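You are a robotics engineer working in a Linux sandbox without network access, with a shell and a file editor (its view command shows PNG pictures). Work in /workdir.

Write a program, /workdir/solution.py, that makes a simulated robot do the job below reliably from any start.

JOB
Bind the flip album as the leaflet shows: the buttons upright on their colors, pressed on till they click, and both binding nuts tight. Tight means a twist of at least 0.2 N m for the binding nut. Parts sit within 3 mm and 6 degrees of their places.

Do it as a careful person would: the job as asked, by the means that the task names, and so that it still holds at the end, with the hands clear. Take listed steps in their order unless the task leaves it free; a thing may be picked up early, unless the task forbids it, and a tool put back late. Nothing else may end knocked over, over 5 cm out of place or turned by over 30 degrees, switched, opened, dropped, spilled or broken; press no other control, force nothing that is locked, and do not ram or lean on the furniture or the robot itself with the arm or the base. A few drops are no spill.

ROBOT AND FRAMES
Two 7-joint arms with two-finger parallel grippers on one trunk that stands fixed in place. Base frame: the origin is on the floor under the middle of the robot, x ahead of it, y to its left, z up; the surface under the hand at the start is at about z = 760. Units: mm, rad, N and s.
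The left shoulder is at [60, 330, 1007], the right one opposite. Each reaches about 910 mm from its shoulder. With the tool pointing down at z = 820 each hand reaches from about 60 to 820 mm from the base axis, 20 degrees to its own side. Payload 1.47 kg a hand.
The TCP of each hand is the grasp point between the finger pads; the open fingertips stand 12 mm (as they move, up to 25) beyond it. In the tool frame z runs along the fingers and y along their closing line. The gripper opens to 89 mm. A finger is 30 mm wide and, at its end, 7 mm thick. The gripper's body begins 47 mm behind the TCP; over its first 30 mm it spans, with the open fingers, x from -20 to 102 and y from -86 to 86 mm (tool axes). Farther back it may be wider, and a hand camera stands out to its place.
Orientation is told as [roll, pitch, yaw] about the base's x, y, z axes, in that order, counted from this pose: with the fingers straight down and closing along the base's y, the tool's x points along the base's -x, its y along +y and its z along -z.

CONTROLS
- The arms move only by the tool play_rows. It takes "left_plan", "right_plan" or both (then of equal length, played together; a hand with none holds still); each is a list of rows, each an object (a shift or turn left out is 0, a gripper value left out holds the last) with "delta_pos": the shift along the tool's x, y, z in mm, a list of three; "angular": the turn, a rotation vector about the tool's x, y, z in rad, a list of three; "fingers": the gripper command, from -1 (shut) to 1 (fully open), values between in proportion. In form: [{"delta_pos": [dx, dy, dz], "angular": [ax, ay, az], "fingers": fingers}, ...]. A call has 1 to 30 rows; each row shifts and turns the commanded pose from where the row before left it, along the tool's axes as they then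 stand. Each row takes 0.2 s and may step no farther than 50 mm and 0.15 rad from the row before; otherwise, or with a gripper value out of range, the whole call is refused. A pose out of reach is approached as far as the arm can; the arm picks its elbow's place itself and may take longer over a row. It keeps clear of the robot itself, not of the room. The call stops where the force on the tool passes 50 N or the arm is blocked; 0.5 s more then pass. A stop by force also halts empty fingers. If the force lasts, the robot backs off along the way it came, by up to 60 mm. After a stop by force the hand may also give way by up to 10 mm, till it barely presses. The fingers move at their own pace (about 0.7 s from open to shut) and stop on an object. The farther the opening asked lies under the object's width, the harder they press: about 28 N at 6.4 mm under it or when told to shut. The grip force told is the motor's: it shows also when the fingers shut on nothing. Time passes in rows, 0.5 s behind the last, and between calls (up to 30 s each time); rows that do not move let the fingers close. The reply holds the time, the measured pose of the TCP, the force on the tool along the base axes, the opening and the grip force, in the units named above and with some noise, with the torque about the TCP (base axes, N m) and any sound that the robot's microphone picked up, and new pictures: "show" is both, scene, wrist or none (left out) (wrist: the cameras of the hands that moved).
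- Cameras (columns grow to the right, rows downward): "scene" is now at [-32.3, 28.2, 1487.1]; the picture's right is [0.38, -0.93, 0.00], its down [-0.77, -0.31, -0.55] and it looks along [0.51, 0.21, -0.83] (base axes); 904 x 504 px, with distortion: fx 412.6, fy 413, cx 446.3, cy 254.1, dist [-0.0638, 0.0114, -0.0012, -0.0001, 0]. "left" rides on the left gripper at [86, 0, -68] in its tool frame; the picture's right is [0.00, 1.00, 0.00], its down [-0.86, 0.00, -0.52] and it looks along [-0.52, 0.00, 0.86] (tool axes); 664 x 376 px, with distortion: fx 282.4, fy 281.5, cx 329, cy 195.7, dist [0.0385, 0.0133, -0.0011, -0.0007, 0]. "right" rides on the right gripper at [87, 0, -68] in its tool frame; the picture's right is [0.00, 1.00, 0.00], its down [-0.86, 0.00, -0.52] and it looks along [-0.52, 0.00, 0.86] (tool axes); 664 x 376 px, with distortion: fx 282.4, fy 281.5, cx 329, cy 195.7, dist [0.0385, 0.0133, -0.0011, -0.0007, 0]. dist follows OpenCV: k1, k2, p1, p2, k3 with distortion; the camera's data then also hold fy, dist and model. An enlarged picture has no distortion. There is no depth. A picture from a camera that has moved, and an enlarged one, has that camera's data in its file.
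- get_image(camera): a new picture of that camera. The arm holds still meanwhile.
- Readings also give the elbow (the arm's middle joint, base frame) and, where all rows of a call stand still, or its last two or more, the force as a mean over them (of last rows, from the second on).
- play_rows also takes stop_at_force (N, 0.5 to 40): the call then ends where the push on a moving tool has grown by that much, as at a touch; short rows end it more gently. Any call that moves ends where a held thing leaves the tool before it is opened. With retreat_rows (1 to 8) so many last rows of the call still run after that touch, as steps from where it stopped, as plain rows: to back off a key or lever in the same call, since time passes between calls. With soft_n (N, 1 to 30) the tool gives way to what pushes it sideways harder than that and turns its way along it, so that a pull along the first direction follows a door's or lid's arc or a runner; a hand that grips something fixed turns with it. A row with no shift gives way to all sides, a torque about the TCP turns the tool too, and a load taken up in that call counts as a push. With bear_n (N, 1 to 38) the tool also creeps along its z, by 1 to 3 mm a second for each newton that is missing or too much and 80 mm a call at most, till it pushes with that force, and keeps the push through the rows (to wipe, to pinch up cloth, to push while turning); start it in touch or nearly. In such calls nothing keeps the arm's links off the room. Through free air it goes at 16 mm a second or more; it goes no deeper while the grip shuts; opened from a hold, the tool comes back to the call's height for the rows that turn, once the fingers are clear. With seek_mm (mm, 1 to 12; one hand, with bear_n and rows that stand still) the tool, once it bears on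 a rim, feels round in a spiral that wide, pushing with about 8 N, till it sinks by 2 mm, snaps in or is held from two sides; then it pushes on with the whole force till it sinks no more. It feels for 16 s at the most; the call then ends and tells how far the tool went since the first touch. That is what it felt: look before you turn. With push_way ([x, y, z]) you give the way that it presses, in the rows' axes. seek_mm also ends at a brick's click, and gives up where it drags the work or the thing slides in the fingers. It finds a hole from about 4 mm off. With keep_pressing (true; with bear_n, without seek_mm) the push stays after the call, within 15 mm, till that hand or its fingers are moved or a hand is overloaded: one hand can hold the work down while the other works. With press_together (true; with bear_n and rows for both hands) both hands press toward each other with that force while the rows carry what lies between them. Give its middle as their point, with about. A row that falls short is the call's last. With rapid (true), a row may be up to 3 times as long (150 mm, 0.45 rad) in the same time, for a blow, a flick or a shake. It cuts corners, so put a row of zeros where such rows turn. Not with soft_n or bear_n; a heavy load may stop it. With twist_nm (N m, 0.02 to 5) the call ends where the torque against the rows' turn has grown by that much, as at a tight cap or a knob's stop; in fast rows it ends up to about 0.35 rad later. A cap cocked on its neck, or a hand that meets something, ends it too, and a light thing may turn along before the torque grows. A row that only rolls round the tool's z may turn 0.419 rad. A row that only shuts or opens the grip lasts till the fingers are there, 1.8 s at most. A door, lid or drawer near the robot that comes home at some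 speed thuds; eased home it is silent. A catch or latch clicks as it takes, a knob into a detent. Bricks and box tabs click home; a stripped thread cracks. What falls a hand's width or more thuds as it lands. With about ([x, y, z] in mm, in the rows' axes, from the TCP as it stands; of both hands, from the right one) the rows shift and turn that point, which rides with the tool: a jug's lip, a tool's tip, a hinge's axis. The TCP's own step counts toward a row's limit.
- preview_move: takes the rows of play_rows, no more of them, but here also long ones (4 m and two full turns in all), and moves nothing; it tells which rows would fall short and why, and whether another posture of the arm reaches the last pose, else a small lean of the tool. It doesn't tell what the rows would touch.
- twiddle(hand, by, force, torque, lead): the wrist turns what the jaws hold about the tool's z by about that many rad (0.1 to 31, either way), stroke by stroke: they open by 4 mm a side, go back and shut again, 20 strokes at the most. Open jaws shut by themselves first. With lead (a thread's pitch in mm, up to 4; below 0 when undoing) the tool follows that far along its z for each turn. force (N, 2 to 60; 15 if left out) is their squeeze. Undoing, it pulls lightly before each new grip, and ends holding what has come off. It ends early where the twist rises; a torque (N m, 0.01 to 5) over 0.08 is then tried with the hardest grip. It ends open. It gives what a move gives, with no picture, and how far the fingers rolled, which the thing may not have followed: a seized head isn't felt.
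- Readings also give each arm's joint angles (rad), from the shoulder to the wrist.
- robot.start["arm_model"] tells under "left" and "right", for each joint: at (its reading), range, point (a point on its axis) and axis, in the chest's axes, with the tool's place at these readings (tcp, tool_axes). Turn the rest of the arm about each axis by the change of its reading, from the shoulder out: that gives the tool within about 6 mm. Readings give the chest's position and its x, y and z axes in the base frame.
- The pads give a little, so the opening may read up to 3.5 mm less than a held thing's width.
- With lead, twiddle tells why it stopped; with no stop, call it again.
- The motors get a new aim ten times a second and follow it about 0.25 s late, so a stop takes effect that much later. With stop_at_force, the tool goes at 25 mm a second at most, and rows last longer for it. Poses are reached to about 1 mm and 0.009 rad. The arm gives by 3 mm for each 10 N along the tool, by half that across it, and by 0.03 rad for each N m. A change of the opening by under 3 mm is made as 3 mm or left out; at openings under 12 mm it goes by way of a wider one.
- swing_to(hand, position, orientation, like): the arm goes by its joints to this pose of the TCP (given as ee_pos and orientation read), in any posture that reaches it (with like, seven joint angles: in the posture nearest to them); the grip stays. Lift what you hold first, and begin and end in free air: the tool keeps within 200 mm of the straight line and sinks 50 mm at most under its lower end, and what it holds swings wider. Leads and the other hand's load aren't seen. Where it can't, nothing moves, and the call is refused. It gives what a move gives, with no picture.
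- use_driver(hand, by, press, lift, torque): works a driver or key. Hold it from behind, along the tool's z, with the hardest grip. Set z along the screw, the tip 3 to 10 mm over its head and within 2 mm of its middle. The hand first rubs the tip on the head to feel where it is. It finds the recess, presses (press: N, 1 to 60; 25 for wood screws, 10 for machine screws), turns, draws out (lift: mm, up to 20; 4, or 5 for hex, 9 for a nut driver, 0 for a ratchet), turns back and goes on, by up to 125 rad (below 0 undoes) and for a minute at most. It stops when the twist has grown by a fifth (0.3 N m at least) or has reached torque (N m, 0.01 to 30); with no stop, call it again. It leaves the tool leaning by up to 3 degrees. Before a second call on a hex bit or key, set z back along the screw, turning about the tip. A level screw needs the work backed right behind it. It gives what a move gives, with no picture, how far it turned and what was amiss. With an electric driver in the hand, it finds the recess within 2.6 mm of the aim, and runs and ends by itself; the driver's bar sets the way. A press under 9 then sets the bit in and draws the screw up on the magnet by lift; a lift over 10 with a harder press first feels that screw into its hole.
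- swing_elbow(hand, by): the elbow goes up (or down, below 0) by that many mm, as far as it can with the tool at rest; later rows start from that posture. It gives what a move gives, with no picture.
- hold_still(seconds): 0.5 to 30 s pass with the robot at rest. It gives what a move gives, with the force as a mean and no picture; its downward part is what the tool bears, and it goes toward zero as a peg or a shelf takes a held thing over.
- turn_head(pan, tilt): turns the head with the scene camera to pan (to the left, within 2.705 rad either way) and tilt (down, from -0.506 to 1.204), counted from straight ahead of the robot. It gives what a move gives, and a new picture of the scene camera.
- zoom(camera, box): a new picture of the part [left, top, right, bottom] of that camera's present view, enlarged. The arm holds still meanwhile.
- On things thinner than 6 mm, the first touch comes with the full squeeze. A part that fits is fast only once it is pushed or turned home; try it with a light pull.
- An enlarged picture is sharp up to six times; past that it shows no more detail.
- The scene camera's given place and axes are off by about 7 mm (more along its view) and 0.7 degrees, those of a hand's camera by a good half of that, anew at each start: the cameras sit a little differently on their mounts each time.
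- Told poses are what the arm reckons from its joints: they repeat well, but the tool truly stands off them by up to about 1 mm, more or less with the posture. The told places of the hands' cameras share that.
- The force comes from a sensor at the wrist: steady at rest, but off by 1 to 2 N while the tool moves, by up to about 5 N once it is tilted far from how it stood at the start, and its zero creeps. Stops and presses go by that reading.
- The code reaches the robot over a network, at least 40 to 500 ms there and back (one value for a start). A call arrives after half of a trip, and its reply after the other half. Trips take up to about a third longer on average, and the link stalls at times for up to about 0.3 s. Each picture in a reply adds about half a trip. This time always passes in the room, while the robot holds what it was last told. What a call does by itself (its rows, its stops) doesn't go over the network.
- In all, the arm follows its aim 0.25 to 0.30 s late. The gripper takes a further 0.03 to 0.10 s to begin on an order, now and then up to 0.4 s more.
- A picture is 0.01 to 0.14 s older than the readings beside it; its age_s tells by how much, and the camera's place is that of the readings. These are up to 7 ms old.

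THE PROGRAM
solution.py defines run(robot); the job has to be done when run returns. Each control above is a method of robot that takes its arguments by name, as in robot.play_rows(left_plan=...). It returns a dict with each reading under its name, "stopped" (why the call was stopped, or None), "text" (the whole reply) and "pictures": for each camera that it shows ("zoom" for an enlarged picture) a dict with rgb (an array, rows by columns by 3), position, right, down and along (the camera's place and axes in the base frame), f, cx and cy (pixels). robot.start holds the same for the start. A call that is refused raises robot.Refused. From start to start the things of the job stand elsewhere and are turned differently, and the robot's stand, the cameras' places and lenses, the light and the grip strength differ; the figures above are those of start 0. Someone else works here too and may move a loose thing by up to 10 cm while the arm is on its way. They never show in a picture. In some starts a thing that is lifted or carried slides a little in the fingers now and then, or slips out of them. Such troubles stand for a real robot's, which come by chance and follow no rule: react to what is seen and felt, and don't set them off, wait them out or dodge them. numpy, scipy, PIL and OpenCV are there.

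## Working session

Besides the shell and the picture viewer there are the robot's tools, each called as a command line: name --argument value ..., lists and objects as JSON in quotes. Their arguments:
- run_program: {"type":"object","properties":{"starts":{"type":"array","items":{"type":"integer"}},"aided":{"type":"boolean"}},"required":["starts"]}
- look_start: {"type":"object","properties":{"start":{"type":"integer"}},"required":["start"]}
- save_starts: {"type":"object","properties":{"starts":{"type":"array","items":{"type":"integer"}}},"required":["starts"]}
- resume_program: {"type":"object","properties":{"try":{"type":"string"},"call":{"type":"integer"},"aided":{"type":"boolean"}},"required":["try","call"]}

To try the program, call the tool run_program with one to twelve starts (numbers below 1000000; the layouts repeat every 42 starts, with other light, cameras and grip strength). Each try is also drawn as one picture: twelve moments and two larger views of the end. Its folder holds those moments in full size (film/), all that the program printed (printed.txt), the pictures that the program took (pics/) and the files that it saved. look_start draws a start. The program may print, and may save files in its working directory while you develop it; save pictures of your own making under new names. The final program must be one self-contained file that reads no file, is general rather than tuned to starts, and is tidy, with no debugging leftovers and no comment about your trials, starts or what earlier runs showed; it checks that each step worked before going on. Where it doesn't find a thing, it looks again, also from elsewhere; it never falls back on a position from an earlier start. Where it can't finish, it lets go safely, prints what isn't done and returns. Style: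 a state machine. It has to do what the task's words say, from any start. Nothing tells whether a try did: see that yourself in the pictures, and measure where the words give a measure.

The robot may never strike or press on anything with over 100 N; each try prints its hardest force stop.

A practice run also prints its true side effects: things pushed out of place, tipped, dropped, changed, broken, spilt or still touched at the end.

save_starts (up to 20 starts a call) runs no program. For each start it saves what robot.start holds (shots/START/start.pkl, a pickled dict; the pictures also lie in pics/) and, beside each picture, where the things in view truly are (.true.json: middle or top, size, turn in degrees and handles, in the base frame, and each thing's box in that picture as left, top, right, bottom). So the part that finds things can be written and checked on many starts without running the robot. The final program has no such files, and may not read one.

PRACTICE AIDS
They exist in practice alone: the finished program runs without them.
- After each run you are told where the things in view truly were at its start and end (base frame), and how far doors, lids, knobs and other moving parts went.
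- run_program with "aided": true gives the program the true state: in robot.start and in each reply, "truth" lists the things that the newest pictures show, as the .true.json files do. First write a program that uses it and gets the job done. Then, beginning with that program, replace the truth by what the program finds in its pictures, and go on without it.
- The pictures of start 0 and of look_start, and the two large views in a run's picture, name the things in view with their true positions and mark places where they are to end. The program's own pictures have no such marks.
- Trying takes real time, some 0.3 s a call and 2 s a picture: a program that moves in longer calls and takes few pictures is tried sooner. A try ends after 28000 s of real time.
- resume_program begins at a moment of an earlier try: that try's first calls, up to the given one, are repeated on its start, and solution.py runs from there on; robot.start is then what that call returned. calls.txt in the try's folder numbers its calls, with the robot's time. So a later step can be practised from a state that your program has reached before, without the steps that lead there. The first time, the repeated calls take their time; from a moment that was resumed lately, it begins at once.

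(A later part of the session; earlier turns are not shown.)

```bash
cd /workdir; cat src/50_hand* src/60_plan*
```

```text
# ---------------------------------------------------------------- the robot

def fingertip(opening):
    """How far the fingertips stand beyond the TCP."""
    return np.sqrt(55 ** 2 - (opening / 2 - 9) ** 2) - 30.04


def finger_command(opening):
    return float(np.clip(2 * opening / FULL_OPENING - 1, -1, 1))


def finger_outline(opening):
    """The fingers' edges that the hand camera sees, in the tool frame."""
    z, edges = fingertip(opening) - 0.18 * ((opening - 20) / 69) ** 2, []
    for s in (-1, 1):
        y = s * (opening / 2 + 0.06)
        edges += [line((14.6, y + s * 2.5, z - 0.33), (14.6, y + s * 6, z - 0.33), 0.5),
                  line((16, y + s * 6.85, z - 3), (16, y + s * 6.85, z - 13), 0.7),
                  line((-11, y, z - 0.53), (11, y, z - 0.53), 1.0),
                  line((-14.86, y, z - 6), (-14.86, y, z - 32), 1.0),
                  line((7.66, y + s * 13.87, z - 5.19), (7.66, y + s * 13.87, z - 14.19), 0.7),
                  line((7.66, y + s * 8, z - 3.19), (7.66, y + s * 10.5, z - 3.19), 0.4)]
    return joined(*edges)


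@lru_cache(None)
def gripper_body(width, opening):
    """Points on the gripper's underside, in the tool frame, as it goes from opening to width."""
    z, inner, outer = fingertip(width), width / 2, opening / 2
    side = np.vstack([
        lattice(span(-15.5, 15.5, 2.5), span(inner + 0.5, outer + 6.8, 2.5), [z]),
        lattice([-15.5, 15.5], [inner + 0.5, outer + 6.8], span(z - 4, z - 40, 4)),
        lattice([-15.5, 15.5], span(inner + 0.5, outer + 20, 5), span(z - 44, -47, 5)),
        lattice(span(-8, 8, 4), [outer + 10.5, outer + 14], [z - 5]),
        *(lattice(span(-15, 15, 5), span(outer + near, outer + far, 5), [z - rise])
          for near, far, rise in ((0, 20, 41), (20, 32, 50), (32, 53, 60)))])
    return np.vstack([side, side * (1, -1, 1), lattice(span(-28, 28, 6), span(-54, 54, 6), [-47]),
                      lattice(span(30, 104, 6), span(-30, 30, 6), [-55]),
                      lattice([-50, 50, 104], [-50, 50], [-100]), lattice([-60], span(-45, 45, 10), span(-100, -320, 12))])


def tool_at(place, yaw, lean=(0, 0, 0)):
    return pose(place, lean) @ level(0, 0, 0, yaw) @ DOWN


def heading(tool):
    return yaw_of(tool @ DOWN)


def tool_tilt(tools):
    return np.arccos(np.clip(-tools[..., 2, 2], -1, 1))


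def screwing(tool, axis, by, step):
    """The tool's poses as it turns a nut down an upright post through this point."""
    return [pose(axis - UP * turn * THREAD_PITCH / (2 * np.pi), (0, 0, -turn)) @ pose(-axis) @ tool
            for turn in span(0, by, step)[1:]]


class Link:
    """The robot's controls; keeps the latest readings and the sounds heard."""

    def __init__(self, robot):
        self.robot, self.now = robot, dict(robot.start)
        self.lenses = dict(robot.start['pictures'])
        self.heard = ''

    def call(self, control, **arguments):
        try:
            reply = getattr(self.robot, control)(**arguments)
        except self.robot.Refused as refusal:
            raise Setback(f'{control} was refused: {refusal}') from refusal
        self.now.update(reply)
        self.heard += str(reply.get('heard') or '')
        return reply

    def zoom(self, camera, camera_pose, points):
        """An enlarged picture of the part of a camera's view that holds these points."""
        lens = self.lenses[camera]
        size = np.array(lens['rgb'].shape[1::-1])
        d = moved(np.linalg.inv(camera_pose), points)
        ray = np.clip(d[:, :2] / np.maximum(d[:, 2:], 1.0), -1.5, 1.5)
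        uv = ray * (1 + lens['dist'][0] * (ray * ray).sum(1, keepdims=True)) * lens['f'] + (lens['cx'], lens['cy'])
        extent = size * np.clip((np.ptp(uv, axis=0) / size).max(), 1 / 6, 1)
        corner = np.clip((uv.min(0) + uv.max(0) - extent) / 2, 0, size - extent)
        return self.call('zoom', camera=camera, box=[int(v) for v in (*corner, *(corner + extent))])['pictures']['zoom']


Load = namedtuple('Load', 'kind pose width')  # a held part, with its pose in the tool frame


class Hand:
    """One arm with its gripper and camera."""

    def __init__(self, link, name):
        self.link, self.name = link, name
        self.side = 1 if name == 'left' else -1
        self.shoulder = SHOULDER * (1, self.side, 1)
        self.mount = pose(CAMERA_PLACE, (0, -CAMERA_TILT, 0)) @ level(0, 0, 0, np.pi / 2)
        self.calibrated = False
        self.aim = self.pose    # where the tool should stand, given what it was last told
        self.load, self.lost = None, False

    def reading(self, name):
        return self.link.now[f'{self.name}_{name}']

    @property
    def pose(self):
        return pose(self.reading('ee_pos'), Rotation.from_euler('xyz', self.reading('orientation')).as_rotvec()) @ DOWN

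    @property
    def opening(self):
        return self.reading('gripper_width')

    @property
    def force(self):
        return np.array(self.reading('ft_force'))

    @property
    def push(self):
        return self.force[2]

    @property
    def twist(self):
        return self.reading('torque')[2]

    @property
    def wound(self):
        """Whether the shoulder or the forearm has turned round toward the end of its range."""
        return np.abs(self.reading('joint angles'))[[0, 4]].max() > 2

    @property
    def carried(self):
        return Part(self.load.kind, self.pose @ self.load.pose)

    def body(self, opening=None):
        """Points on the gripper, as it goes to that opening, and on its load, in the tool frame."""
        points = gripper_body(*sorted((round(self.opening), round(opening or self.opening))))
        return np.vstack([points, moved(self.load.pose, self.load.kind.body[::5])]) if self.load else points

    def fingertips(self):
        """Points on the ends of the fingers."""
        points = self.body()
        return moved(self.pose, points[points[:, 2] > points[:, 2].max() - 1])

    def bearing(self, tool):
        wrist = moved(tool, (0, 0, -WRIST_LENGTH)) - self.shoulder
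        return np.arctan2(wrist[1], wrist[0])

    def roll(self, tool):
        """Where the last joint stands in its range at this pose, counted like the yaw."""
        return wrapped(heading(tool) + np.pi - self.bearing(tool))

    def present_roll(self):
        joint = self.side * self.reading('joint angles')[6]
        return joint + wrapped(self.roll(self.pose) - joint)

    def reaches(self, tool):
        wrist = (moved(tool, (0, 0, -WRIST_LENGTH)) - self.shoulder) @ tool[:3, :3]
        return (np.hypot(np.hypot(*wrist[:2]) - SHOULDER_OFFSET, wrist[2]) <= ARM_LENGTH
                and abs(self.roll(tool)) <= MAX_ROLL)

    def at_ease(self, tool):
        """Whether the wrist stays well within its range; it allows a steep lean only toward the side."""
        roll = abs(self.roll(tool))
        return roll < 2.1 and (roll > 1.45 or tool_tilt(tool) < MOST_TOOL_TILT)

    def rest_pose(self):
        place = PARK * (1, self.side, 1)
        return tool_at(place, np.clip(self.present_roll(), -2, 2) - np.pi + self.bearing(tool_at(place, 0)))

    def way(self, goal, step):
        """Poses on the straight way to goal; the hand turns the way round that its last joint allows."""
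        start = self.aim
        turn = wrapped(heading(goal) - heading(start))
        if abs(turn) > 0.3:
            turn = self.roll(goal) - self.present_roll() + wrapped(self.bearing(goal) - self.bearing(start))
        shift, lean = goal[:3, 3] - start[:3, 3], lean_of(start @ DOWN)
        tip = lean_of(goal @ DOWN) - lean
        n = int(max(np.linalg.norm(shift) / step, (abs(turn) + np.linalg.norm(tip)) / 0.14)) + 1
        return [tool_at(start[:3, 3] + t * shift, heading(start) + t * turn, lean + t * tip)
                for t in np.arange(1, n + 1) / n]

    def play(self, poses, opening=None, **limit):
        """Moves through the poses, or up to a limit of the force; returns whether it met that."""
        rows, last = [], self.aim
        for goal in poses:
            jump = goal[:3, 3] - last[:3, 3]
            for share in np.linspace(1, 0, int(np.linalg.norm(jump) / 45) + 2)[1:]:
                reached = shifted(goal, -share * jump)
                step, last = np.linalg.inv(last) @ reached, reached
                rows.append({'delta_pos': step[:3, 3].tolist(), 'angular': turn_of(step).tolist()})
        if opening is not None:
            rows[0]['fingers'] = finger_command(opening)
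        for first in range(0, len(rows), 30):
            stopped = self.link.call('play_rows', **{f'{self.name}_plan': rows[first:first + 30]}, **limit)['stopped']
            self.aim = self.pose
            if self.load and not self.holds(self.load.width):
                kind, self.load, self.lost = self.load.kind, None, True
                raise Setback(f'the {kind.name} slipped out of the fingers')
            if stopped and limit and 'force' in stopped:
                return True
            if stopped:
                raise Setback(stopped)
        miss = np.linalg.inv(last) @ self.pose
        if np.linalg.norm(miss[:3, 3]) > 15:
            raise Setback(f'the {self.name} arm fell short')
        if np.linalg.norm(miss[:3, 3]) < 2.5 and np.linalg.norm(turn_of(miss)) < 0.02:
            self.aim = last @ pose(0.4 * miss[:3, 3], 0.3 * turn_of(miss))
        return False

    def go(self, goal, step=25.0, **limit):
        return self.play(self.way(goal, step), **limit)

    def travel(self, goal, relief, opening=None):
        """Goes over everything in the way, and ends at goal or as far over it as keeps it clear."""
        if self.reading('joint angles')[1] < LOW_ELBOW and not self.wound:
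            self.link.call('swing_elbow', hand=self.name, by=200)
        body = self.body(opening)
        poses = [shifted(T, -relief.board[:3, 0] * relief.overreach(moved(T, body)))
                 for T in (self.aim, *self.way(goal, 25.0))]
        lifts = [max(0, CLEARANCE - relief.room(points, 8), LOWEST_TRAVEL - points[:, 2].min())
                 for points in (moved(T, body) for T in poses)]
        lifts = np.array(lifts) + [T[2, 3] for T in poses]
        ridge = np.minimum(np.maximum.accumulate(lifts), np.maximum.accumulate(lifts[::-1])[::-1])
        ridge[:-1] = np.maximum(ridge[:-1], ridge[1:])
        self.play([raised(T, z - T[2, 3]) for T, z in zip(poses, ridge)], opening)

    def straighten(self):
        """Takes up the posture from which the arm reaches out best. The hand has to be at its place of rest."""
        with suppress(Setback):
            self.link.call('swing_to', hand=self.name, position=self.reading('ee_pos'),
                           orientation=self.reading('orientation'), like=[*POSTURE, self.reading('joint angles')[6]])
        self.aim = self.pose

    def approach(self, goal, up, heights, touch=TOUCH):
        """Comes down along up toward goal, righting itself at each of these heights, till it touches
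        something. Returns the height at which it ends."""
        free = self.push
        for height in heights:
            ahead = (self.pose[:3, 3] - goal[:3, 3]) @ up - height
            touched = self.go(shifted(goal, height * up), np.clip(ahead / 8, 0.7, 5.0), stop_at_force=touch)
            if touched or self.push - free > touch / 2:
                break
        return (self.pose[:3, 3] - goal[:3, 3]) @ up

    def coax(self, free):
        """Presses lightly on what the load has caught on, and gives way to the side to which that pushes it,
        till the force is back at free. Returns how far it has given way."""
        start = goal = raised(self.aim, GIVE * (self.push - free[2] - TOUCH - 1))
        for _ in range(5):
            self.go(goal, 1.0)
            force = self.force - free
            if force[2] < 1:
                break
            goal = shifted(goal, force * (1, 1, 0) * 0.6 / max(0.6, np.hypot(*force[:2])))
        return goal[:3, 3] - start[:3, 3]

    def ease(self, free=0.0):
        """Backs off till the push is no longer much over free."""
        for _ in range(3):
            if self.push - free > TOUCH:
                self.go(raised(self.aim, GIVE * (self.push - free - 1)))

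    def grip(self, opening):
        self.link.call('play_rows', **{f'{self.name}_plan': [{'fingers': finger_command(opening)}]})

    def twiddle(self, by):
        """Turns a nut down stroke by stroke, by so many rad or till it meets its seat."""
        self.link.call('twiddle', hand=self.name, by=by, torque=0.08, lead=THREAD_PITCH)
        self.aim = self.pose

    def wrench(self, axis, width):
        """Turns a nut with the hardest grip, a little at a time, till it resists enough or turns out to run
        free. Returns the greatest twist felt."""
        free, twists = self.twist, [0.0]
        self.grip(0)
        for tool in screwing(self.aim, axis, 1.5, 0.08) if self.holds(width) else ():
            self.play([tool])
            twists.append(self.twist - free)
            if twists[-1] > NUT_TWIST or (len(twists) > 4 and max(twists) < 0.05):
                break
        return max(twists)

    def holds(self, width):
        return width - 4 < self.opening < width + 4

    def release(self):
        """Lets go of the load, and returns it as it lies."""
        part, width = self.carried, self.load.width
        self.load = None
        self.grip(width + RELEASE)
        return part

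    def sighting_poses(self, tools, points, room):
        """Those of the tool's poses at which the camera sees these points with so much room past the hand."""
        body = cKDTree(self.body())
        for tool in tools:
            ahead = moved(np.linalg.inv(tool @ self.mount), points)
            rays = moved(self.mount, np.linspace(0.3 * ahead, ahead, 40))
            if np.all(np.abs(ahead[:, :2]) < np.multiply((1.0, 0.55), ahead[:, 2:])) and body.query(rays)[0].min() > room:
                yield tool

    def view(self, points, margin):
        """An enlarged picture of these points, with a margin round them."""
        corners = np.vstack([points + side for side in ring(margin, 8)])
        picture = self.link.zoom(self.name, self.pose @ self.mount, corners)
        return View(picture, self.pose @ self.mount)

    def view_past(self, points, margin):
        """The same of things beyond the hand: what the fingers and their load hide is left out."""
        view, y, z = self.view(points, margin), self.opening / 2, fingertip(self.opening)
        finger = np.vstack([lattice([-15.5, 16.5], [y, y + 7.5], [z, z - 50]), lattice([-8, 8], [y + 15], [z - 3, z - 50])])
        for side in (-1, 1):
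            view.hide(moved(self.pose, finger * (1, side, 1)))
        if self.load:
            view.hide(self.carried.body)
        return view

    def calibrate(self):
        """Finds how the camera truly sits on the hand from the look of the fingers."""
        views = []
        for opening in (FULL_OPENING, 50, 20):
            self.grip(opening)
            outline = finger_outline(self.opening)
            views.append(self.view(moved(self.pose, outline[0]), 12))
            views[-1].outline, views[-1].camera = outline, self.mount
        seen, score = refine(views, lambda view, _: view.outline, np.eye(4), (4, 4, 4, 0.005, 0.005, 0.005),
                             (8, 7, 6, 4, 2.5, 1.5, 0.8, 0.5))
        if score < 0.6:
            raise Setback(f'the {self.name} camera does not show its fingers clearly')
        self.mount, self.calibrated = np.linalg.inv(seen) @ self.mount, True


# ---------------------------------------------------------------- planning

Grasp = namedtuple('Grasp', 'hand tool width gap')    # the tool's pose is in the part's frame
Plan = namedtuple('Plan', 'part grasp goal binds')    # binds: the goal is the part's place in the album
APPROACHES = ((12, 3, 0.0), (6, 1, 1.5))              # the opening over the width, the room round it, a penalty


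@lru_cache(None)
def grips(kind):
    """All ways to hold a kind of part: the tool's poses in the part's frame, the widths and the penalties."""
    ways = [(level(*hold.centre, turn) @ DOWN @ pose(turn=(0, pitch, 0)) @ level(offset, 0, depth - fingertip(hold.width)),
             hold.width, hold.cost + 1.5 * abs(pitch - hold.pitches[0]) + 0.3 * (hold.depths[0] - depth) + abs(offset) / 16)
            for hold in kind.holds
            for turn, pitch, depth, offset in product(hold.headings, hold.pitches, hold.depths, hold.offsets)]
    return [np.array(column) for column in zip(*ways)]


def laid_down(kind, grasp):
    """The most upright pose in which a part can be set down with this grasp, counted from the ground."""
    pitch = np.arctan2(grasp.tool[2, 0], -grasp.tool[2, 2])
    quarters = np.ceil((abs(pitch) - MOST_LEAN) / (np.pi / 2))
    T = pose(turn=-np.sign(pitch) * quarters * np.pi / 2 * grasp.tool[:3, 1])
    return raised(T, -moved(T, kind.body)[:, 2].min())


def drop(kind, grasp):
    """How far over the ground the part may be when it is set down with this grasp; the gripper gets there first."""
    body = gripper_body(grasp.width, grasp.width + RELEASE)
    return max(MOST_DROP, 0.1 - moved(laid_down(kind, grasp) @ grasp.tool, body)[:, 2].min())


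class Planner:
    """Finds ways to move one part. The first of the hands is preferred; so are closing lines other than
    the shunned ones, and fingers that keep away from what stands behind the board."""

    def __init__(self, bench, hands, shunned, part, ignoring=()):
        self.bench, self.hands, self.shunned, self.part = bench, hands, shunned, part
        self.relief = bench.relief(without=[part, *ignoring])

    def room(self, grasp, T, gap, margin):
        """How far the gripper stays over everything when it holds the part at T."""
        tool = T @ grasp.tool
        if not (grasp.hand.reaches(tool) and grasp.hand.reaches(raised(tool, 60))):
            return -np.inf
        return self.relief.room(moved(tool, gripper_body(grasp.width, grasp.width + gap)), margin)

    def grasps(self, T, makeshift, most_pitch=np.inf):
        """The proper or the makeshift grasps by which the part can be picked up at T, best first."""
        tools, widths, costs = grips(self.part.kind)
        placed = T @ tools
        usable = np.flatnonzero(((costs >= MAKESHIFT) == makeshift) & (tool_tilt(tools) <= most_pitch + 0.001)
                                & (tool_tilt(placed) <= MOST_TOOL_TILT))
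        costs = costs + 2.5 * tool_tilt(placed) + sum(1.5 * (np.abs(placed[:, :3, 1] @ line) > 0.9) for line in self.shunned)
        fingers = np.linalg.inv(self.bench.board)[0] @ placed
        behind = fingers[:, 3] + 15 * np.abs(fingers[:, 0]) + (widths / 2 + 20) * np.abs(fingers[:, 1]) - BOARD_HALF[0] - 20
        costs += (0.03 + 0.15 * len(self.shunned)) * np.maximum(0, behind)
        totals = costs[usable, None, None] + np.array([0, 0.5])[:, None] + [cost for _, _, cost in APPROACHES]
        for k, hand, approach in zip(*np.unravel_index(np.argsort(totals, axis=None, kind='stable'), totals.shape)):
            gap, margin, _ = APPROACHES[approach]
            grasp = Grasp(self.hands[hand], tools[usable[k]], widths[usable[k]], gap)
            if self.room(grasp, T, gap, margin) >= 0.2:
                yield grasp

    def fits(self, grasp, seat):
        """Whether the part, held like that, can be brought to this pose in the album."""
        kind = self.part.kind
        return self.room(grasp, seat, 1, kind.seat_margin) >= -kind.seat_drop

    def direct(self, T, makeshift=False):
        """A plan that takes the part from T straight into the album."""
        kind = self.part.kind
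        seats = [self.bench.seat().pose @ level(0, 0, 0, turn) for turn in kind.seat_turns]
        for grasp in self.grasps(T, makeshift, kind.seat_tilt):
            best_roll = MAX_ROLL if kind is NUT else grasp.hand.roll(T @ grasp.tool) / 2
            for seat in sorted(seats, key=lambda seat: abs(grasp.hand.roll(seat @ grasp.tool) - best_roll)):
                if self.fits(grasp, seat):
                    return Plan(self.part, grasp, seat, True)
        return None

    def free_spots(self):
        """Level poses on the bare board with room for the part: the roomy ones first, and of those the ones near the album."""
        kind, board = self.part.kind, self.bench.board
        body, spots = kind.body[::23] + kind.depth * UP, []
        for x, y, _ in lattice(span(-90, 90, 10), span(-360, 360, 15), [0]):
            for turn in ALL_ROUND[::2]:
                spot = level(x, y, 0, turn)
                if np.all(np.abs(moved(spot, body)[:, :2]) < np.array(BOARD_HALF) - 20):
                    margins = [m for m in (8, 20, 30) if self.relief.room(moved(board @ spot, body), m) > -0.5]
                    if margins:
                        spots.append((np.hypot(x, y) - 6 * margins[-1], board @ spot))
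                    elif kind.round:
                        break
        return [spot for _, spot in sorted(spots, key=lambda spot: spot[0])]

    def leads_on(self, T):
        """Whether the part can be bound from T or, if it is overturned there, be given a quarter turn."""
        if tilt_of(T) > MOST_TOOL_TILT:
            return any(self.grasps(T, False))
        return self.direct(T) or self.part.kind.depth < 4 and self.direct(T, True)

    def relay(self, grasps, onward=True):
        """A plan that sets the part down on a free spot; with onward, on one from where the job goes on."""
        kind, verdicts = self.part.kind, {}
        drops = sorted(((drop(kind, grasp), grasp) for grasp in islice(grasps, 400)), key=lambda pair: pair[0])
        drops = [pair for pair in drops[:12] if pair[0] <= (RIGHTING_DROP if kind.topples else MOST_DROP)]
        spots = self.free_spots() if drops else []
        for height, grasp in drops:
            for T in spots @ laid_down(kind, grasp) if spots else ():
                room = self.room(grasp, T, RELEASE, 4) if grasp.hand.at_ease(T @ grasp.tool) else -np.inf
                key = T.round(1).tobytes()
                if room >= -height:
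                    if onward and key not in verdicts and len(verdicts) < 40:
                        verdicts[key] = self.leads_on(T)
                    if not onward or verdicts.get(key):
                        return Plan(self.part, grasp, raised(T, max(0, -room)), False)
        return None


def viewpoints(hand, relief, target, first_heading, distance):
    """Poses from which a hand's camera has a clear view of a point, best first."""
    outward = np.cross((0, 0, 1), hand.shoulder - target)
    for tilt, turn in product((0, 0.2, 0.4, 0.6), sorted(wrapped(ALL_ROUND), key=abs)):
        tool = tool_at(target, first_heading + turn, tilt * outward / np.linalg.norm(outward)) @ level(-20, 0, -distance)
        sight = np.linspace(target, (tool @ hand.mount)[:3, 3], 80)[6:]
        if (hand.reaches(tool) and relief.room(sight, 3) > 0
                and relief.room(moved(tool, gripper_body(LOOKING_OPENING, LOOKING_OPENING)), 8) >= CLEARANCE):
            yield tool
```

```bash
cd /workdir; cat src/70_job*
```

```text
# ---------------------------------------------------------------- the job

TILES = (-315, -105, 105, 315)


class Job:
    """The state machine. Each state returns the next one, or raises a Setback, which leads to recover."""

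    def __init__(self, robot):
        self.link = Link(robot)
        self.hands = [Hand(self.link, 'left'), Hand(self.link, 'right')]  # the hand at work comes first
        self.bench = self.part = self.plan = None
        self.begin_step()

    @property
    def hand(self):
        return self.hands[0]

    def run(self):
        state = self.survey
        while state:
            try:
                state = state()
            except Setback as setback:
                print(f'Setback: {setback}.')
                self.setbacks += 1
                state = self.recover if self.setbacks <= MAX_SETBACKS else self.give_up

    # ------------------------------------------------------------ states

    def survey(self):
        """Finds the board and the parts with the head camera."""
        for hand in self.hands:
            hand.go(hand.rest_pose(), 40.0)
            hand.straighten()
        views, board = self.head_views()
        self.bench = Bench(levelled(board, BOARD_Z))
        for sighting in sightings(self.head_charts(views, board), self.bench.wanted(), self.bench.bound()):
            _, part, view = sighting
            if len(part.kind.riser):
                self.bench.risers.append(Part(part.kind, view.slid(levelled(part.pose), RISER_Z + part.kind.depth)))
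                self.bench.loose.append(self.bench.risers[-1])
            else:
                self.bench.loose.append(settled(sighting, self.bench.relief(), 15))
        return self.register

    def register(self):
        """Measures the album with a hand camera, and moves all that the head has found to match."""
        bench = self.bench
        sheet = bench.top_sheet()
        score, seen, view = measure(self.inspect(sheet, 30, np.pi / 2 + self.setbacks, 130), sheet, 20, sheet.kind.yaws(0.07))
        if score < sheet.kind.least_score:
            raise Setback('the album does not show clearly')
        bench.move(view.slid(levelled(seen.pose), sheet.pose[2, 3]) @ np.linalg.inv(sheet.pose))
        bench.registered = True
        return self.choose

    def choose(self):
        """Plans how to get a part for the step at hand into the album."""
        bench = self.bench
        if bench.done == len(STEPS):
            return self.finish
        if self.relays > MAX_RELAYS:
            return self.give_up
        if self.hand.wound and not any(part.seen_by for part in bench.loose):
            self.park()
        seat = bench.seat()
        parts = [part for part in bench.loose if part.kind is seat.kind]
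        if not parts:
            return self.search
        parts.sort(key=lambda part: (not part.seen_by, apart(part.pose, seat.pose)))
        self.plan = next(filter(None, self.plans(parts)), None)
        self.part = self.plan.part if self.plan else parts[0]
        if self.plan:
            return self.pick if self.plan.grasp.hand in self.part.seen_by else self.look
        if not self.part.seen_by:
            return self.look
        if bench.wall == WALL_X:
            bench.wall, self.part.seen_by = WALL_X + WALL_GAPS, []
        elif bench.clutter:
            bench.clutter = []
        else:
            self.doubt(self.part)
            raise Setback(f'there is no way to pick up the {seat.kind.name}')
        return self.choose

    def look(self):
        """Measures the chosen part from near by, with the hand that is to pick it up."""
        part, first = self.part, heading(self.hand.pose)
        if self.plan:
            self.employ(self.plan.grasp.hand)
            first = heading(part.pose @ self.plan.grasp.tool)
        meant = self.hand
        with suppress(OutOfSight):
            for turn in (0, np.pi / 2):
                view = self.inspect(part, 22, first + turn)
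                sighting = measure_loose(view, part, 12)
                if sighting.score >= part.kind.least_score:
                    self.bench.update(part, sighting)
                    self.bench.clutter.append(find_clutter(view, self.bench, part))
                    part.seen_by += [meant, self.hand]
                    return self.choose
        self.doubt(part)
        raise Setback(f'the {part.kind.name} is not where it was seen')

    def pick(self):
        part, grasp = self.plan.part, self.plan.grasp
        self.employ(grasp.hand)
        hand, seen = self.hand, shifted(part.pose, part.offset)
        tool, up = seen @ grasp.tool, seen[:3, 2] if tilt_of(seen) < MOST_TOOL_TILT else UP
        for other in self.bench.loose:
            other.seen_by = []
        hand.travel(shifted(tool, 30 * up), self.bench.relief(), grasp.width + grasp.gap)
        free = hand.push
        if hand.approach(tool, up, (22, 12, 0)) > 2.5:
            self.bench.clutter.append(hand.fingertips())
            self.shunned.append(tool[:3, 1])
            raise Setback(f'the fingers met something over the {part.kind.name}')
        hand.ease(free)
        before = hand.pose
        hand.grip(grasp.width - SQUEEZE)
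        if not hand.holds(grasp.width) or (hand.pose[:3, 3] - before[:3, 3]) @ up > 2:
            hand.grip(grasp.width + grasp.gap)
            self.shunned.append(tool[:3, 1])
            raise Setback(f'the fingers did not get hold of the {part.kind.name}')
        held = np.linalg.inv(hand.pose) @ seen
        centring = (np.linalg.inv(grasp.tool) - held)[1, 3]
        hand.load = Load(part.kind, shifted(held, (0, centring, 0)), grasp.width)
        self.bench.loose.remove(part)
        hand.go(shifted(hand.aim, 12 * up), 6.0)
        return self.carry

    def carry(self):
        """Brings the part over its free spot, or over the album to where the marks show past it."""
        hand, bench, relief = self.hand, self.bench, self.bench.relief()
        tool = self.plan.goal @ self.plan.grasp.tool
        if not self.plan.binds:
            hand.travel(raised(tool, 20), relief)
            return self.set_down
        tool = raised(tool, ALBUM_Z + POST_HEIGHT + CLEARANCE + hand.load.kind.depth - self.plan.goal[2, 3])
        marks = np.vstack([moved(mark, ring(FIELD_RADIUS, 8) if hand.load.kind in BUTTONS else [(0, 0, 0), (0, 0, -THREAD_LENGTH)])
                           for mark in bench.marks()])
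        around = (shifted(tool, aside) for radius in span(0, 100, 5) for aside in ring(radius, 12))
        around = (T for T in around if hand.reaches(T) and not relief.overreach(moved(T, hand.body())))
        hand.travel(next(hand.sighting_poses(around, marks, 7 + min(self.setbacks, 5)), tool), relief)
        return self.align

    def unload(self):
        """Plans to set down the part that the hand holds."""
        planner = Planner(self.bench, self.hands, [], self.hand.carried)
        self.plan = planner.relay([self.plan.grasp]) or planner.relay([self.plan.grasp], onward=False)
        if self.plan is None:
            raise Setback('there is no free spot')
        return self.carry

    def set_down(self):
        hand, goal, free = self.hand, self.plan.goal, self.hand.push
        hand.approach(goal @ self.plan.grasp.tool, UP, (6, -3))
        hand.ease(free)
        kind = hand.release().kind
        self.bench.loose.append(Part(kind, raised(goal, BOARD_Z - moved(goal, kind.body)[:, 2].min())))
        self.relays += 1
        self.withdraw()
        return self.choose

    def align(self):
        """Measures how the part sits in the fingers, and where the album stands."""
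        hand, kind = self.hand, self.hand.load.kind
        seen = measure_load(hand)
        if seen is not None:
            hand.load = hand.load._replace(pose=np.linalg.inv(hand.pose) @ seen)
        elif self.setbacks < 5:
            raise Setback(f'the {kind.name} does not show clearly in the fingers')
        self.plan = self.plan._replace(grasp=self.plan.grasp._replace(tool=np.linalg.inv(hand.load.pose)))
        if tool_tilt(self.plan.grasp.tool) > kind.seat_tilt + 0.15:
            return self.unload
        self.bench.album = find_album(hand, self.bench, 15 if self.setbacks > self.misses else 6)
        return self.insert

    def insert(self):
        """Lowers the part onto the posts or its peg till it rests."""
        hand, kind = self.hand, self.hand.load.kind
        seat = self.bench.seat().pose
        turn = min(kind.seat_turns, key=lambda turn: abs(wrapped(yaw_of(hand.carried.pose) - yaw_of(seat) - turn)))
        tool = seat @ level(0, 0, 0, turn) @ self.plan.grasp.tool
        if self.misses > 1:
            tool = shifted(tool, ring(1.0, 5)[2 * self.misses % 5])
        entry, rest = kind.heights(STEPS[self.bench.done].seat)
        hand.go(raised(tool, hand.pose[2, 3] - tool[2, 3]), 12.0)
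        self.placing, free = True, hand.force
        highest, lowest = max(entry - 3, rest + 1.5 + 0.2 * self.misses), max(entry - 5, rest - 4)
        height = hand.approach(tool, UP, (entry + 6, entry + 2.5, lowest))
        for _ in range(2):
            if highest < height < entry + 2:
                aside = hand.coax(free)
                tool, self.bench.album = shifted(tool, aside), shifted(self.bench.album, aside)
                height = hand.approach(tool, UP, (lowest,))
        if height > highest or (kind is NUT and height < rest - 3):
            self.misses += 1
            raise Setback(f'the {kind.name} did not go on')
        return self.press if kind in BUTTONS else self.start_nut if kind is NUT else self.slide

    def slide(self):
        """Leads the part down the posts, joggling it where it catches."""
        hand = self.hand
        home = raised(hand.aim, self.bench.seat().pose[2, 3] - hand.carried.pose[2, 3])
        height, width = hand.pose[2, 3] - home[2, 3], hand.load.width
        lowest = max(0, -self.bench.relief().room(moved(home, gripper_body(width, width))))
        for aside, force in zip([np.zeros(3)] * 2 + ring(0.7, 3), (TOUCH + 1, 6, 6, 6, PUSH)):
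            if height > lowest + 3.5:
                height = hand.approach(shifted(home, aside), UP, [h for h in (3, -2) if h < height - 1], force)
        hand.ease()
        return self.let_go

    def press(self):
        """Presses the button on till it clicks, unless it has slid in the fingers since it was measured."""
        seen = measure_load(self.hand)
        if seen is not None and self.setbacks < 3:
            slip = np.linalg.inv(self.hand.carried.pose) @ seen
            if np.hypot(*slip[:2, 3]) > 1.5 or abs(yaw_of(slip)) > 0.05 or tilt_of(slip) > 0.08:
                raise Setback('the button has slid in the fingers')
        self.press_down()
        return self.let_go

    def push(self):
        """Pushes a part that isn't quite home down with the fingertips."""
        hand, bench, seat = self.hand, self.bench, self.bench.seat()
        spot = moved(seat.pose, seat.kind.holes).mean(0) if len(seat.kind.holes) else seat.pose[:3, 3]
        tools = [tool_at(spot + UP * fingertip(10), yaw_of(bench.album) + turn) for turn in ACROSS]
        tool = min(tools, key=lambda tool: abs(hand.roll(tool)) + 9 * (not hand.reaches(tool)))
        hand.travel(raised(tool, ALBUM_Z + POST_HEIGHT + CLEARANCE - spot[2]), bench.relief(plus=[seat]), 10)
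        if seat.kind in BUTTONS:
            if hand.approach(tool, UP, (10, -1)) > -0.5:
                self.press_down()
        else:
            hand.approach(tool, UP, (4, -2), PUSH)
        self.withdraw()
        return self.check

    def start_nut(self):
        """Turns the nut about its post as far as the wrist goes, so that the thread takes it."""
        hand = self.hand
        hand.play(screwing(hand.aim, hand.carried.pose[:3, 3], hand.present_roll() + MAX_ROLL - 0.5, 0.14))
        hand.release()
        return self.tighten

    def tighten(self):
        """Runs the nut down with the fingertips, then turns it with the hardest grip till the twist is enough."""
        hand, seat, width = self.hand, self.bench.seat().pose, 2 * NUT.radius
        tool = tool_at(seat[:3, 3] + UP * (fingertip(width) - 5), hand.bearing(hand.pose) - np.pi)
        hand.travel(raised(tool, 25), self.bench.relief(plus=[Part(NUT, raised(seat, 7))]), width + 12)
        if hand.approach(tool, UP, (0,)) > 3:
            raise Setback('the fingers do not get round the nut')
        for _ in range(3):
            hand.twiddle(NUT_RUN)
            hand.grip(width + 12)
            hand.go(tool)
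            self.fast = hand.wrench(seat[:3, 3], width) >= LEAST_TWIST
            hand.grip(width + 12)
            if self.fast:
                break
            hand.go(tool)
        self.withdraw()
        return self.check

    def let_go(self):
        self.hand.release()
        self.withdraw()
        return self.check

    def check(self):
        """Looks whether the part sits in its place, and helps it there if it is on its way."""
        bench, kind = self.bench, self.bench.seat().kind
        _, rest = kind.heights(STEPS[bench.done].seat)
        started = False
        for turn in (0, np.pi / 2, -np.pi / 2):
            view = self.inspect(bench.seat(), 12, heading(self.hand.pose) + turn)
            seat = bench.seat()
            higher = [raised(seat.pose, height) for height in span(0, rest, 3.5)[1:]]
            score, seen, _ = measure(view, seat, 4, kind.yaws(np.pi if kind.round else 0.05), higher)
            miss = np.linalg.inv(seat.pose) @ seen.pose
            if score >= kind.least_score - 0.15 and apart(seat.pose, seen.pose) < 4:
                started = True
                if abs(miss[2, 3]) < kind.leeway and tilt_of(miss) < 0.1 and (self.fast or not rest):
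                    bench.done, bench.clutter, bench.wall = bench.done + 1, [], WALL_X
                    self.begin_step()
                    return self.choose
        if self.helps < 2 and (started or not (rest or self.helps)):
            self.helps += 1
            return self.tighten if kind is NUT else self.push
        if not (started and kind is NUT):
            self.placing, self.fast, self.helps, self.last_seen = False, False, 0, seat.pose
        raise Setback(f'the {kind.name} is not in its place')

    def search(self):
        """Looks for a part that is missing for the step at hand."""
        bench, kind = self.bench, self.bench.seat().kind
        known = sum(part.kind is kind for part in bench.loose)
        false = [part for part, again in combinations(self.doubted, 2) if same_place(part, again)]
        for charts in self.prospects():
            missing = bench.wanted() - Counter(part.kind for part in bench.loose)
            for sighting in sightings(charts, missing, bench.bound() + bench.loose + false):
                bench.loose.append(settled(sighting, bench.relief(), 8))
            if sum(part.kind is kind for part in bench.loose) > known:
                self.last_seen = None
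                return self.choose
        self.last_seen, self.doubted, bench.wall = None, [], WALL_X + WALL_GAPS
        self.setbacks += 3
        raise Setback(f'the {kind.name} is nowhere to be seen')

    def recover(self):
        """Lifts the hand clear and takes the job up again."""
        if self.bench is None:
            return self.survey
        hand = self.hand
        if hand.lost:
            self.last_seen, hand.lost = hand.pose, False
        self.withdraw()
        if hand.wound:
            self.park()
        if hand.load:
            self.placing = False
            return self.carry if self.plan and self.setbacks % 4 else self.unload
        if not self.bench.registered:
            return self.register
        return self.check if self.placing else self.choose if self.last_seen is None else self.search

    def give_up(self):
        """Sets down what the hand holds, and tells what is left undone."""
        try:
            if self.bench:
                self.withdraw()
                if self.hand.load:
                    for state in (self.unload, self.carry, self.set_down):
                        state()
                self.park()
        except Setback as setback:
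            print(f'Setback: {setback}.')
        print('Not done:', ', '.join(step.kind.name for step in STEPS[self.bench.done if self.bench else 0:]))

    def finish(self):
        self.park()
        print('The album is bound.')

    # ------------------------------------------------------------ what the states share

    def begin_step(self):
        self.setbacks = self.misses = self.helps = self.relays = 0
        self.doubted = []       # parts that were seen from afar, but not from near by
        self.shunned = []       # closing lines along which a grasp has failed
        self.placing = False    # whether the part may be in the album by now
        self.fast = False       # whether the button has been pressed on, or the nut turned tight
        self.last_seen = None   # where to search first for a part that has gone missing

    def plans(self, parts):
        """Plans for these parts, the simplest first; the last resort is to move a neighbour out of the way."""
        planners = [Planner(self.bench, self.hands, self.shunned, part) for part in parts]
        for makeshift in (False, True):
            yield from (planner.direct(planner.part.pose, makeshift) for planner in planners)
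            yield from (planner.relay(planner.grasps(planner.part.pose, makeshift)) for planner in planners)
        part = parts[0]
        if part.seen_by and not any(planners[0].grasps(part.pose, False)):
            for other in sorted(self.bench.loose, key=lambda other: apart(part.pose, other.pose))[1:4]:
                if any(Planner(self.bench, self.hands, [], part, [other]).grasps(part.pose, False)):
                    planner = Planner(self.bench, self.hands, self.shunned, other)
                    yield planner.relay(planner.grasps(other.pose, False), onward=False)

    def press_down(self):
        """Presses straight down till something clicks or the push is as hard as a button can need."""
        hand, lowest = self.hand, self.bench.seat().pose[2, 3] + fingertip(self.hand.opening) - 12
        self.link.heard = ''
        for _ in range(4):
            hard = hand.go(raised(hand.aim, -8), 0.8, stop_at_force=PRESS - hand.push) or hand.push > PRESS - 5
            self.fast = 'snap' in self.link.heard or (hard and self.helps > 0)
            if hard or self.fast or hand.pose[2, 3] < lowest:
                break
        hand.ease()

    def doubt(self, part):
        """Forgets a part, so that it is searched for anew."""
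        self.last_seen = part.pose
        self.doubted.append(part)
        self.bench.loose.remove(part)

    def withdraw(self):
        """Lifts the hand straight up till it and its load are over everything near."""
        hand = self.hand
        room = self.bench.relief().room(moved(hand.pose, hand.body()), 8)
        if room < 2 * CLEARANCE:
            hand.go(raised(hand.aim, min(2 * CLEARANCE - room, 70)), 8.0)

    def park(self):
        if apart(self.hand.pose, self.hand.rest_pose()) > 20:
            self.hand.travel(self.hand.rest_pose(), self.bench.relief())
            self.hand.straighten()

    def employ(self, hand):
        """Puts a hand to work while the other one rests."""
        if hand is not self.hand:
            self.park()
            self.hands.reverse()
            self.bench.album = levelled(self.bench.album, ALBUM_Z)  # each arm reckons heights a little differently
        if not hand.calibrated:
            place = moved(self.bench.board, (-30, np.clip(hand.shoulder[1] - self.bench.board[1, 3], -250, 0), 130))
            hand.travel(tool_at(place, hand.side * np.pi / 2 + 0.2 * self.setbacks), self.bench.relief())
            hand.calibrate()

    def inspect(self, part, margin, first_heading, distance=110):
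        """A view of a part from near by, with the hand at work if that gets there."""
        relief, target = self.bench.relief(without=[part]), np.array([*part.middle[:2], part.body[:, 2].max()])
        for hand in list(self.hands):
            tool = next(viewpoints(hand, relief, target, first_heading, distance), None)
            if tool is not None:
                self.employ(hand)
                hand.travel(tool, self.bench.relief(plus=[part]), LOOKING_OPENING)
                return hand.view_past(part.body[::7], margin)
        raise OutOfSight(f'no hand gets a view of the {part.kind.name}')

    def head_views(self):
        """Enlarged pictures along the board, and the board's pose as the head camera has it."""
        for turn in (None, (0.0, 0.95), (0.4, 0.95), (-0.4, 0.95)):
            reply = self.link.call('turn_head', pan=turn[0], tilt=turn[1]) if turn else self.link.call('get_image', camera='scene')
            wide = View(reply['pictures']['scene'])
            board = find_board(wide)
            if board is not None:
                views = [View(self.link.zoom('scene', wide.camera, moved(board, lattice([-150, 160], [y - 150, y + 150], [0]))))
                         for y in TILES]
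                return views, fit_board(views, board)
        raise Setback('the board is not in sight')

    def head_charts(self, views, board):
        relief = self.bench.relief(without=self.bench.loose)
        for view in views:
            view.camera = self.bench.board @ np.linalg.inv(board) @ view.camera
        return [Chart(view, relief, (0, y), (relief.wall + 6, 175)) for view, y in zip(views, TILES)]

    def hand_chart(self, x, y, first_heading):
        bench = self.bench
        view = self.inspect(Part(WASHER, bench.board @ level(x, y, 70)), 70, first_heading, 120)
        return Chart(view, bench.relief(without=bench.loose), (x, y), (170, 170))

    def prospects(self):
        """Charts to search in: round the last known place, from the head, and all along the board."""
        first_heading = np.pi / 2 + np.pi * self.setbacks
        if self.last_seen is not None:
            x, y, _ = moved(np.linalg.inv(self.bench.board), self.last_seen[:3, 3])
            yield [self.hand_chart(np.clip(x, -60, 60), np.clip(y, -400, 400), first_heading)]
        self.park()
        yield self.head_charts(*self.head_views())
        for y in span(-360, 360, 120):
            yield [self.hand_chart(0, y, first_heading)]


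def run(robot):
    Job(robot).run()
```

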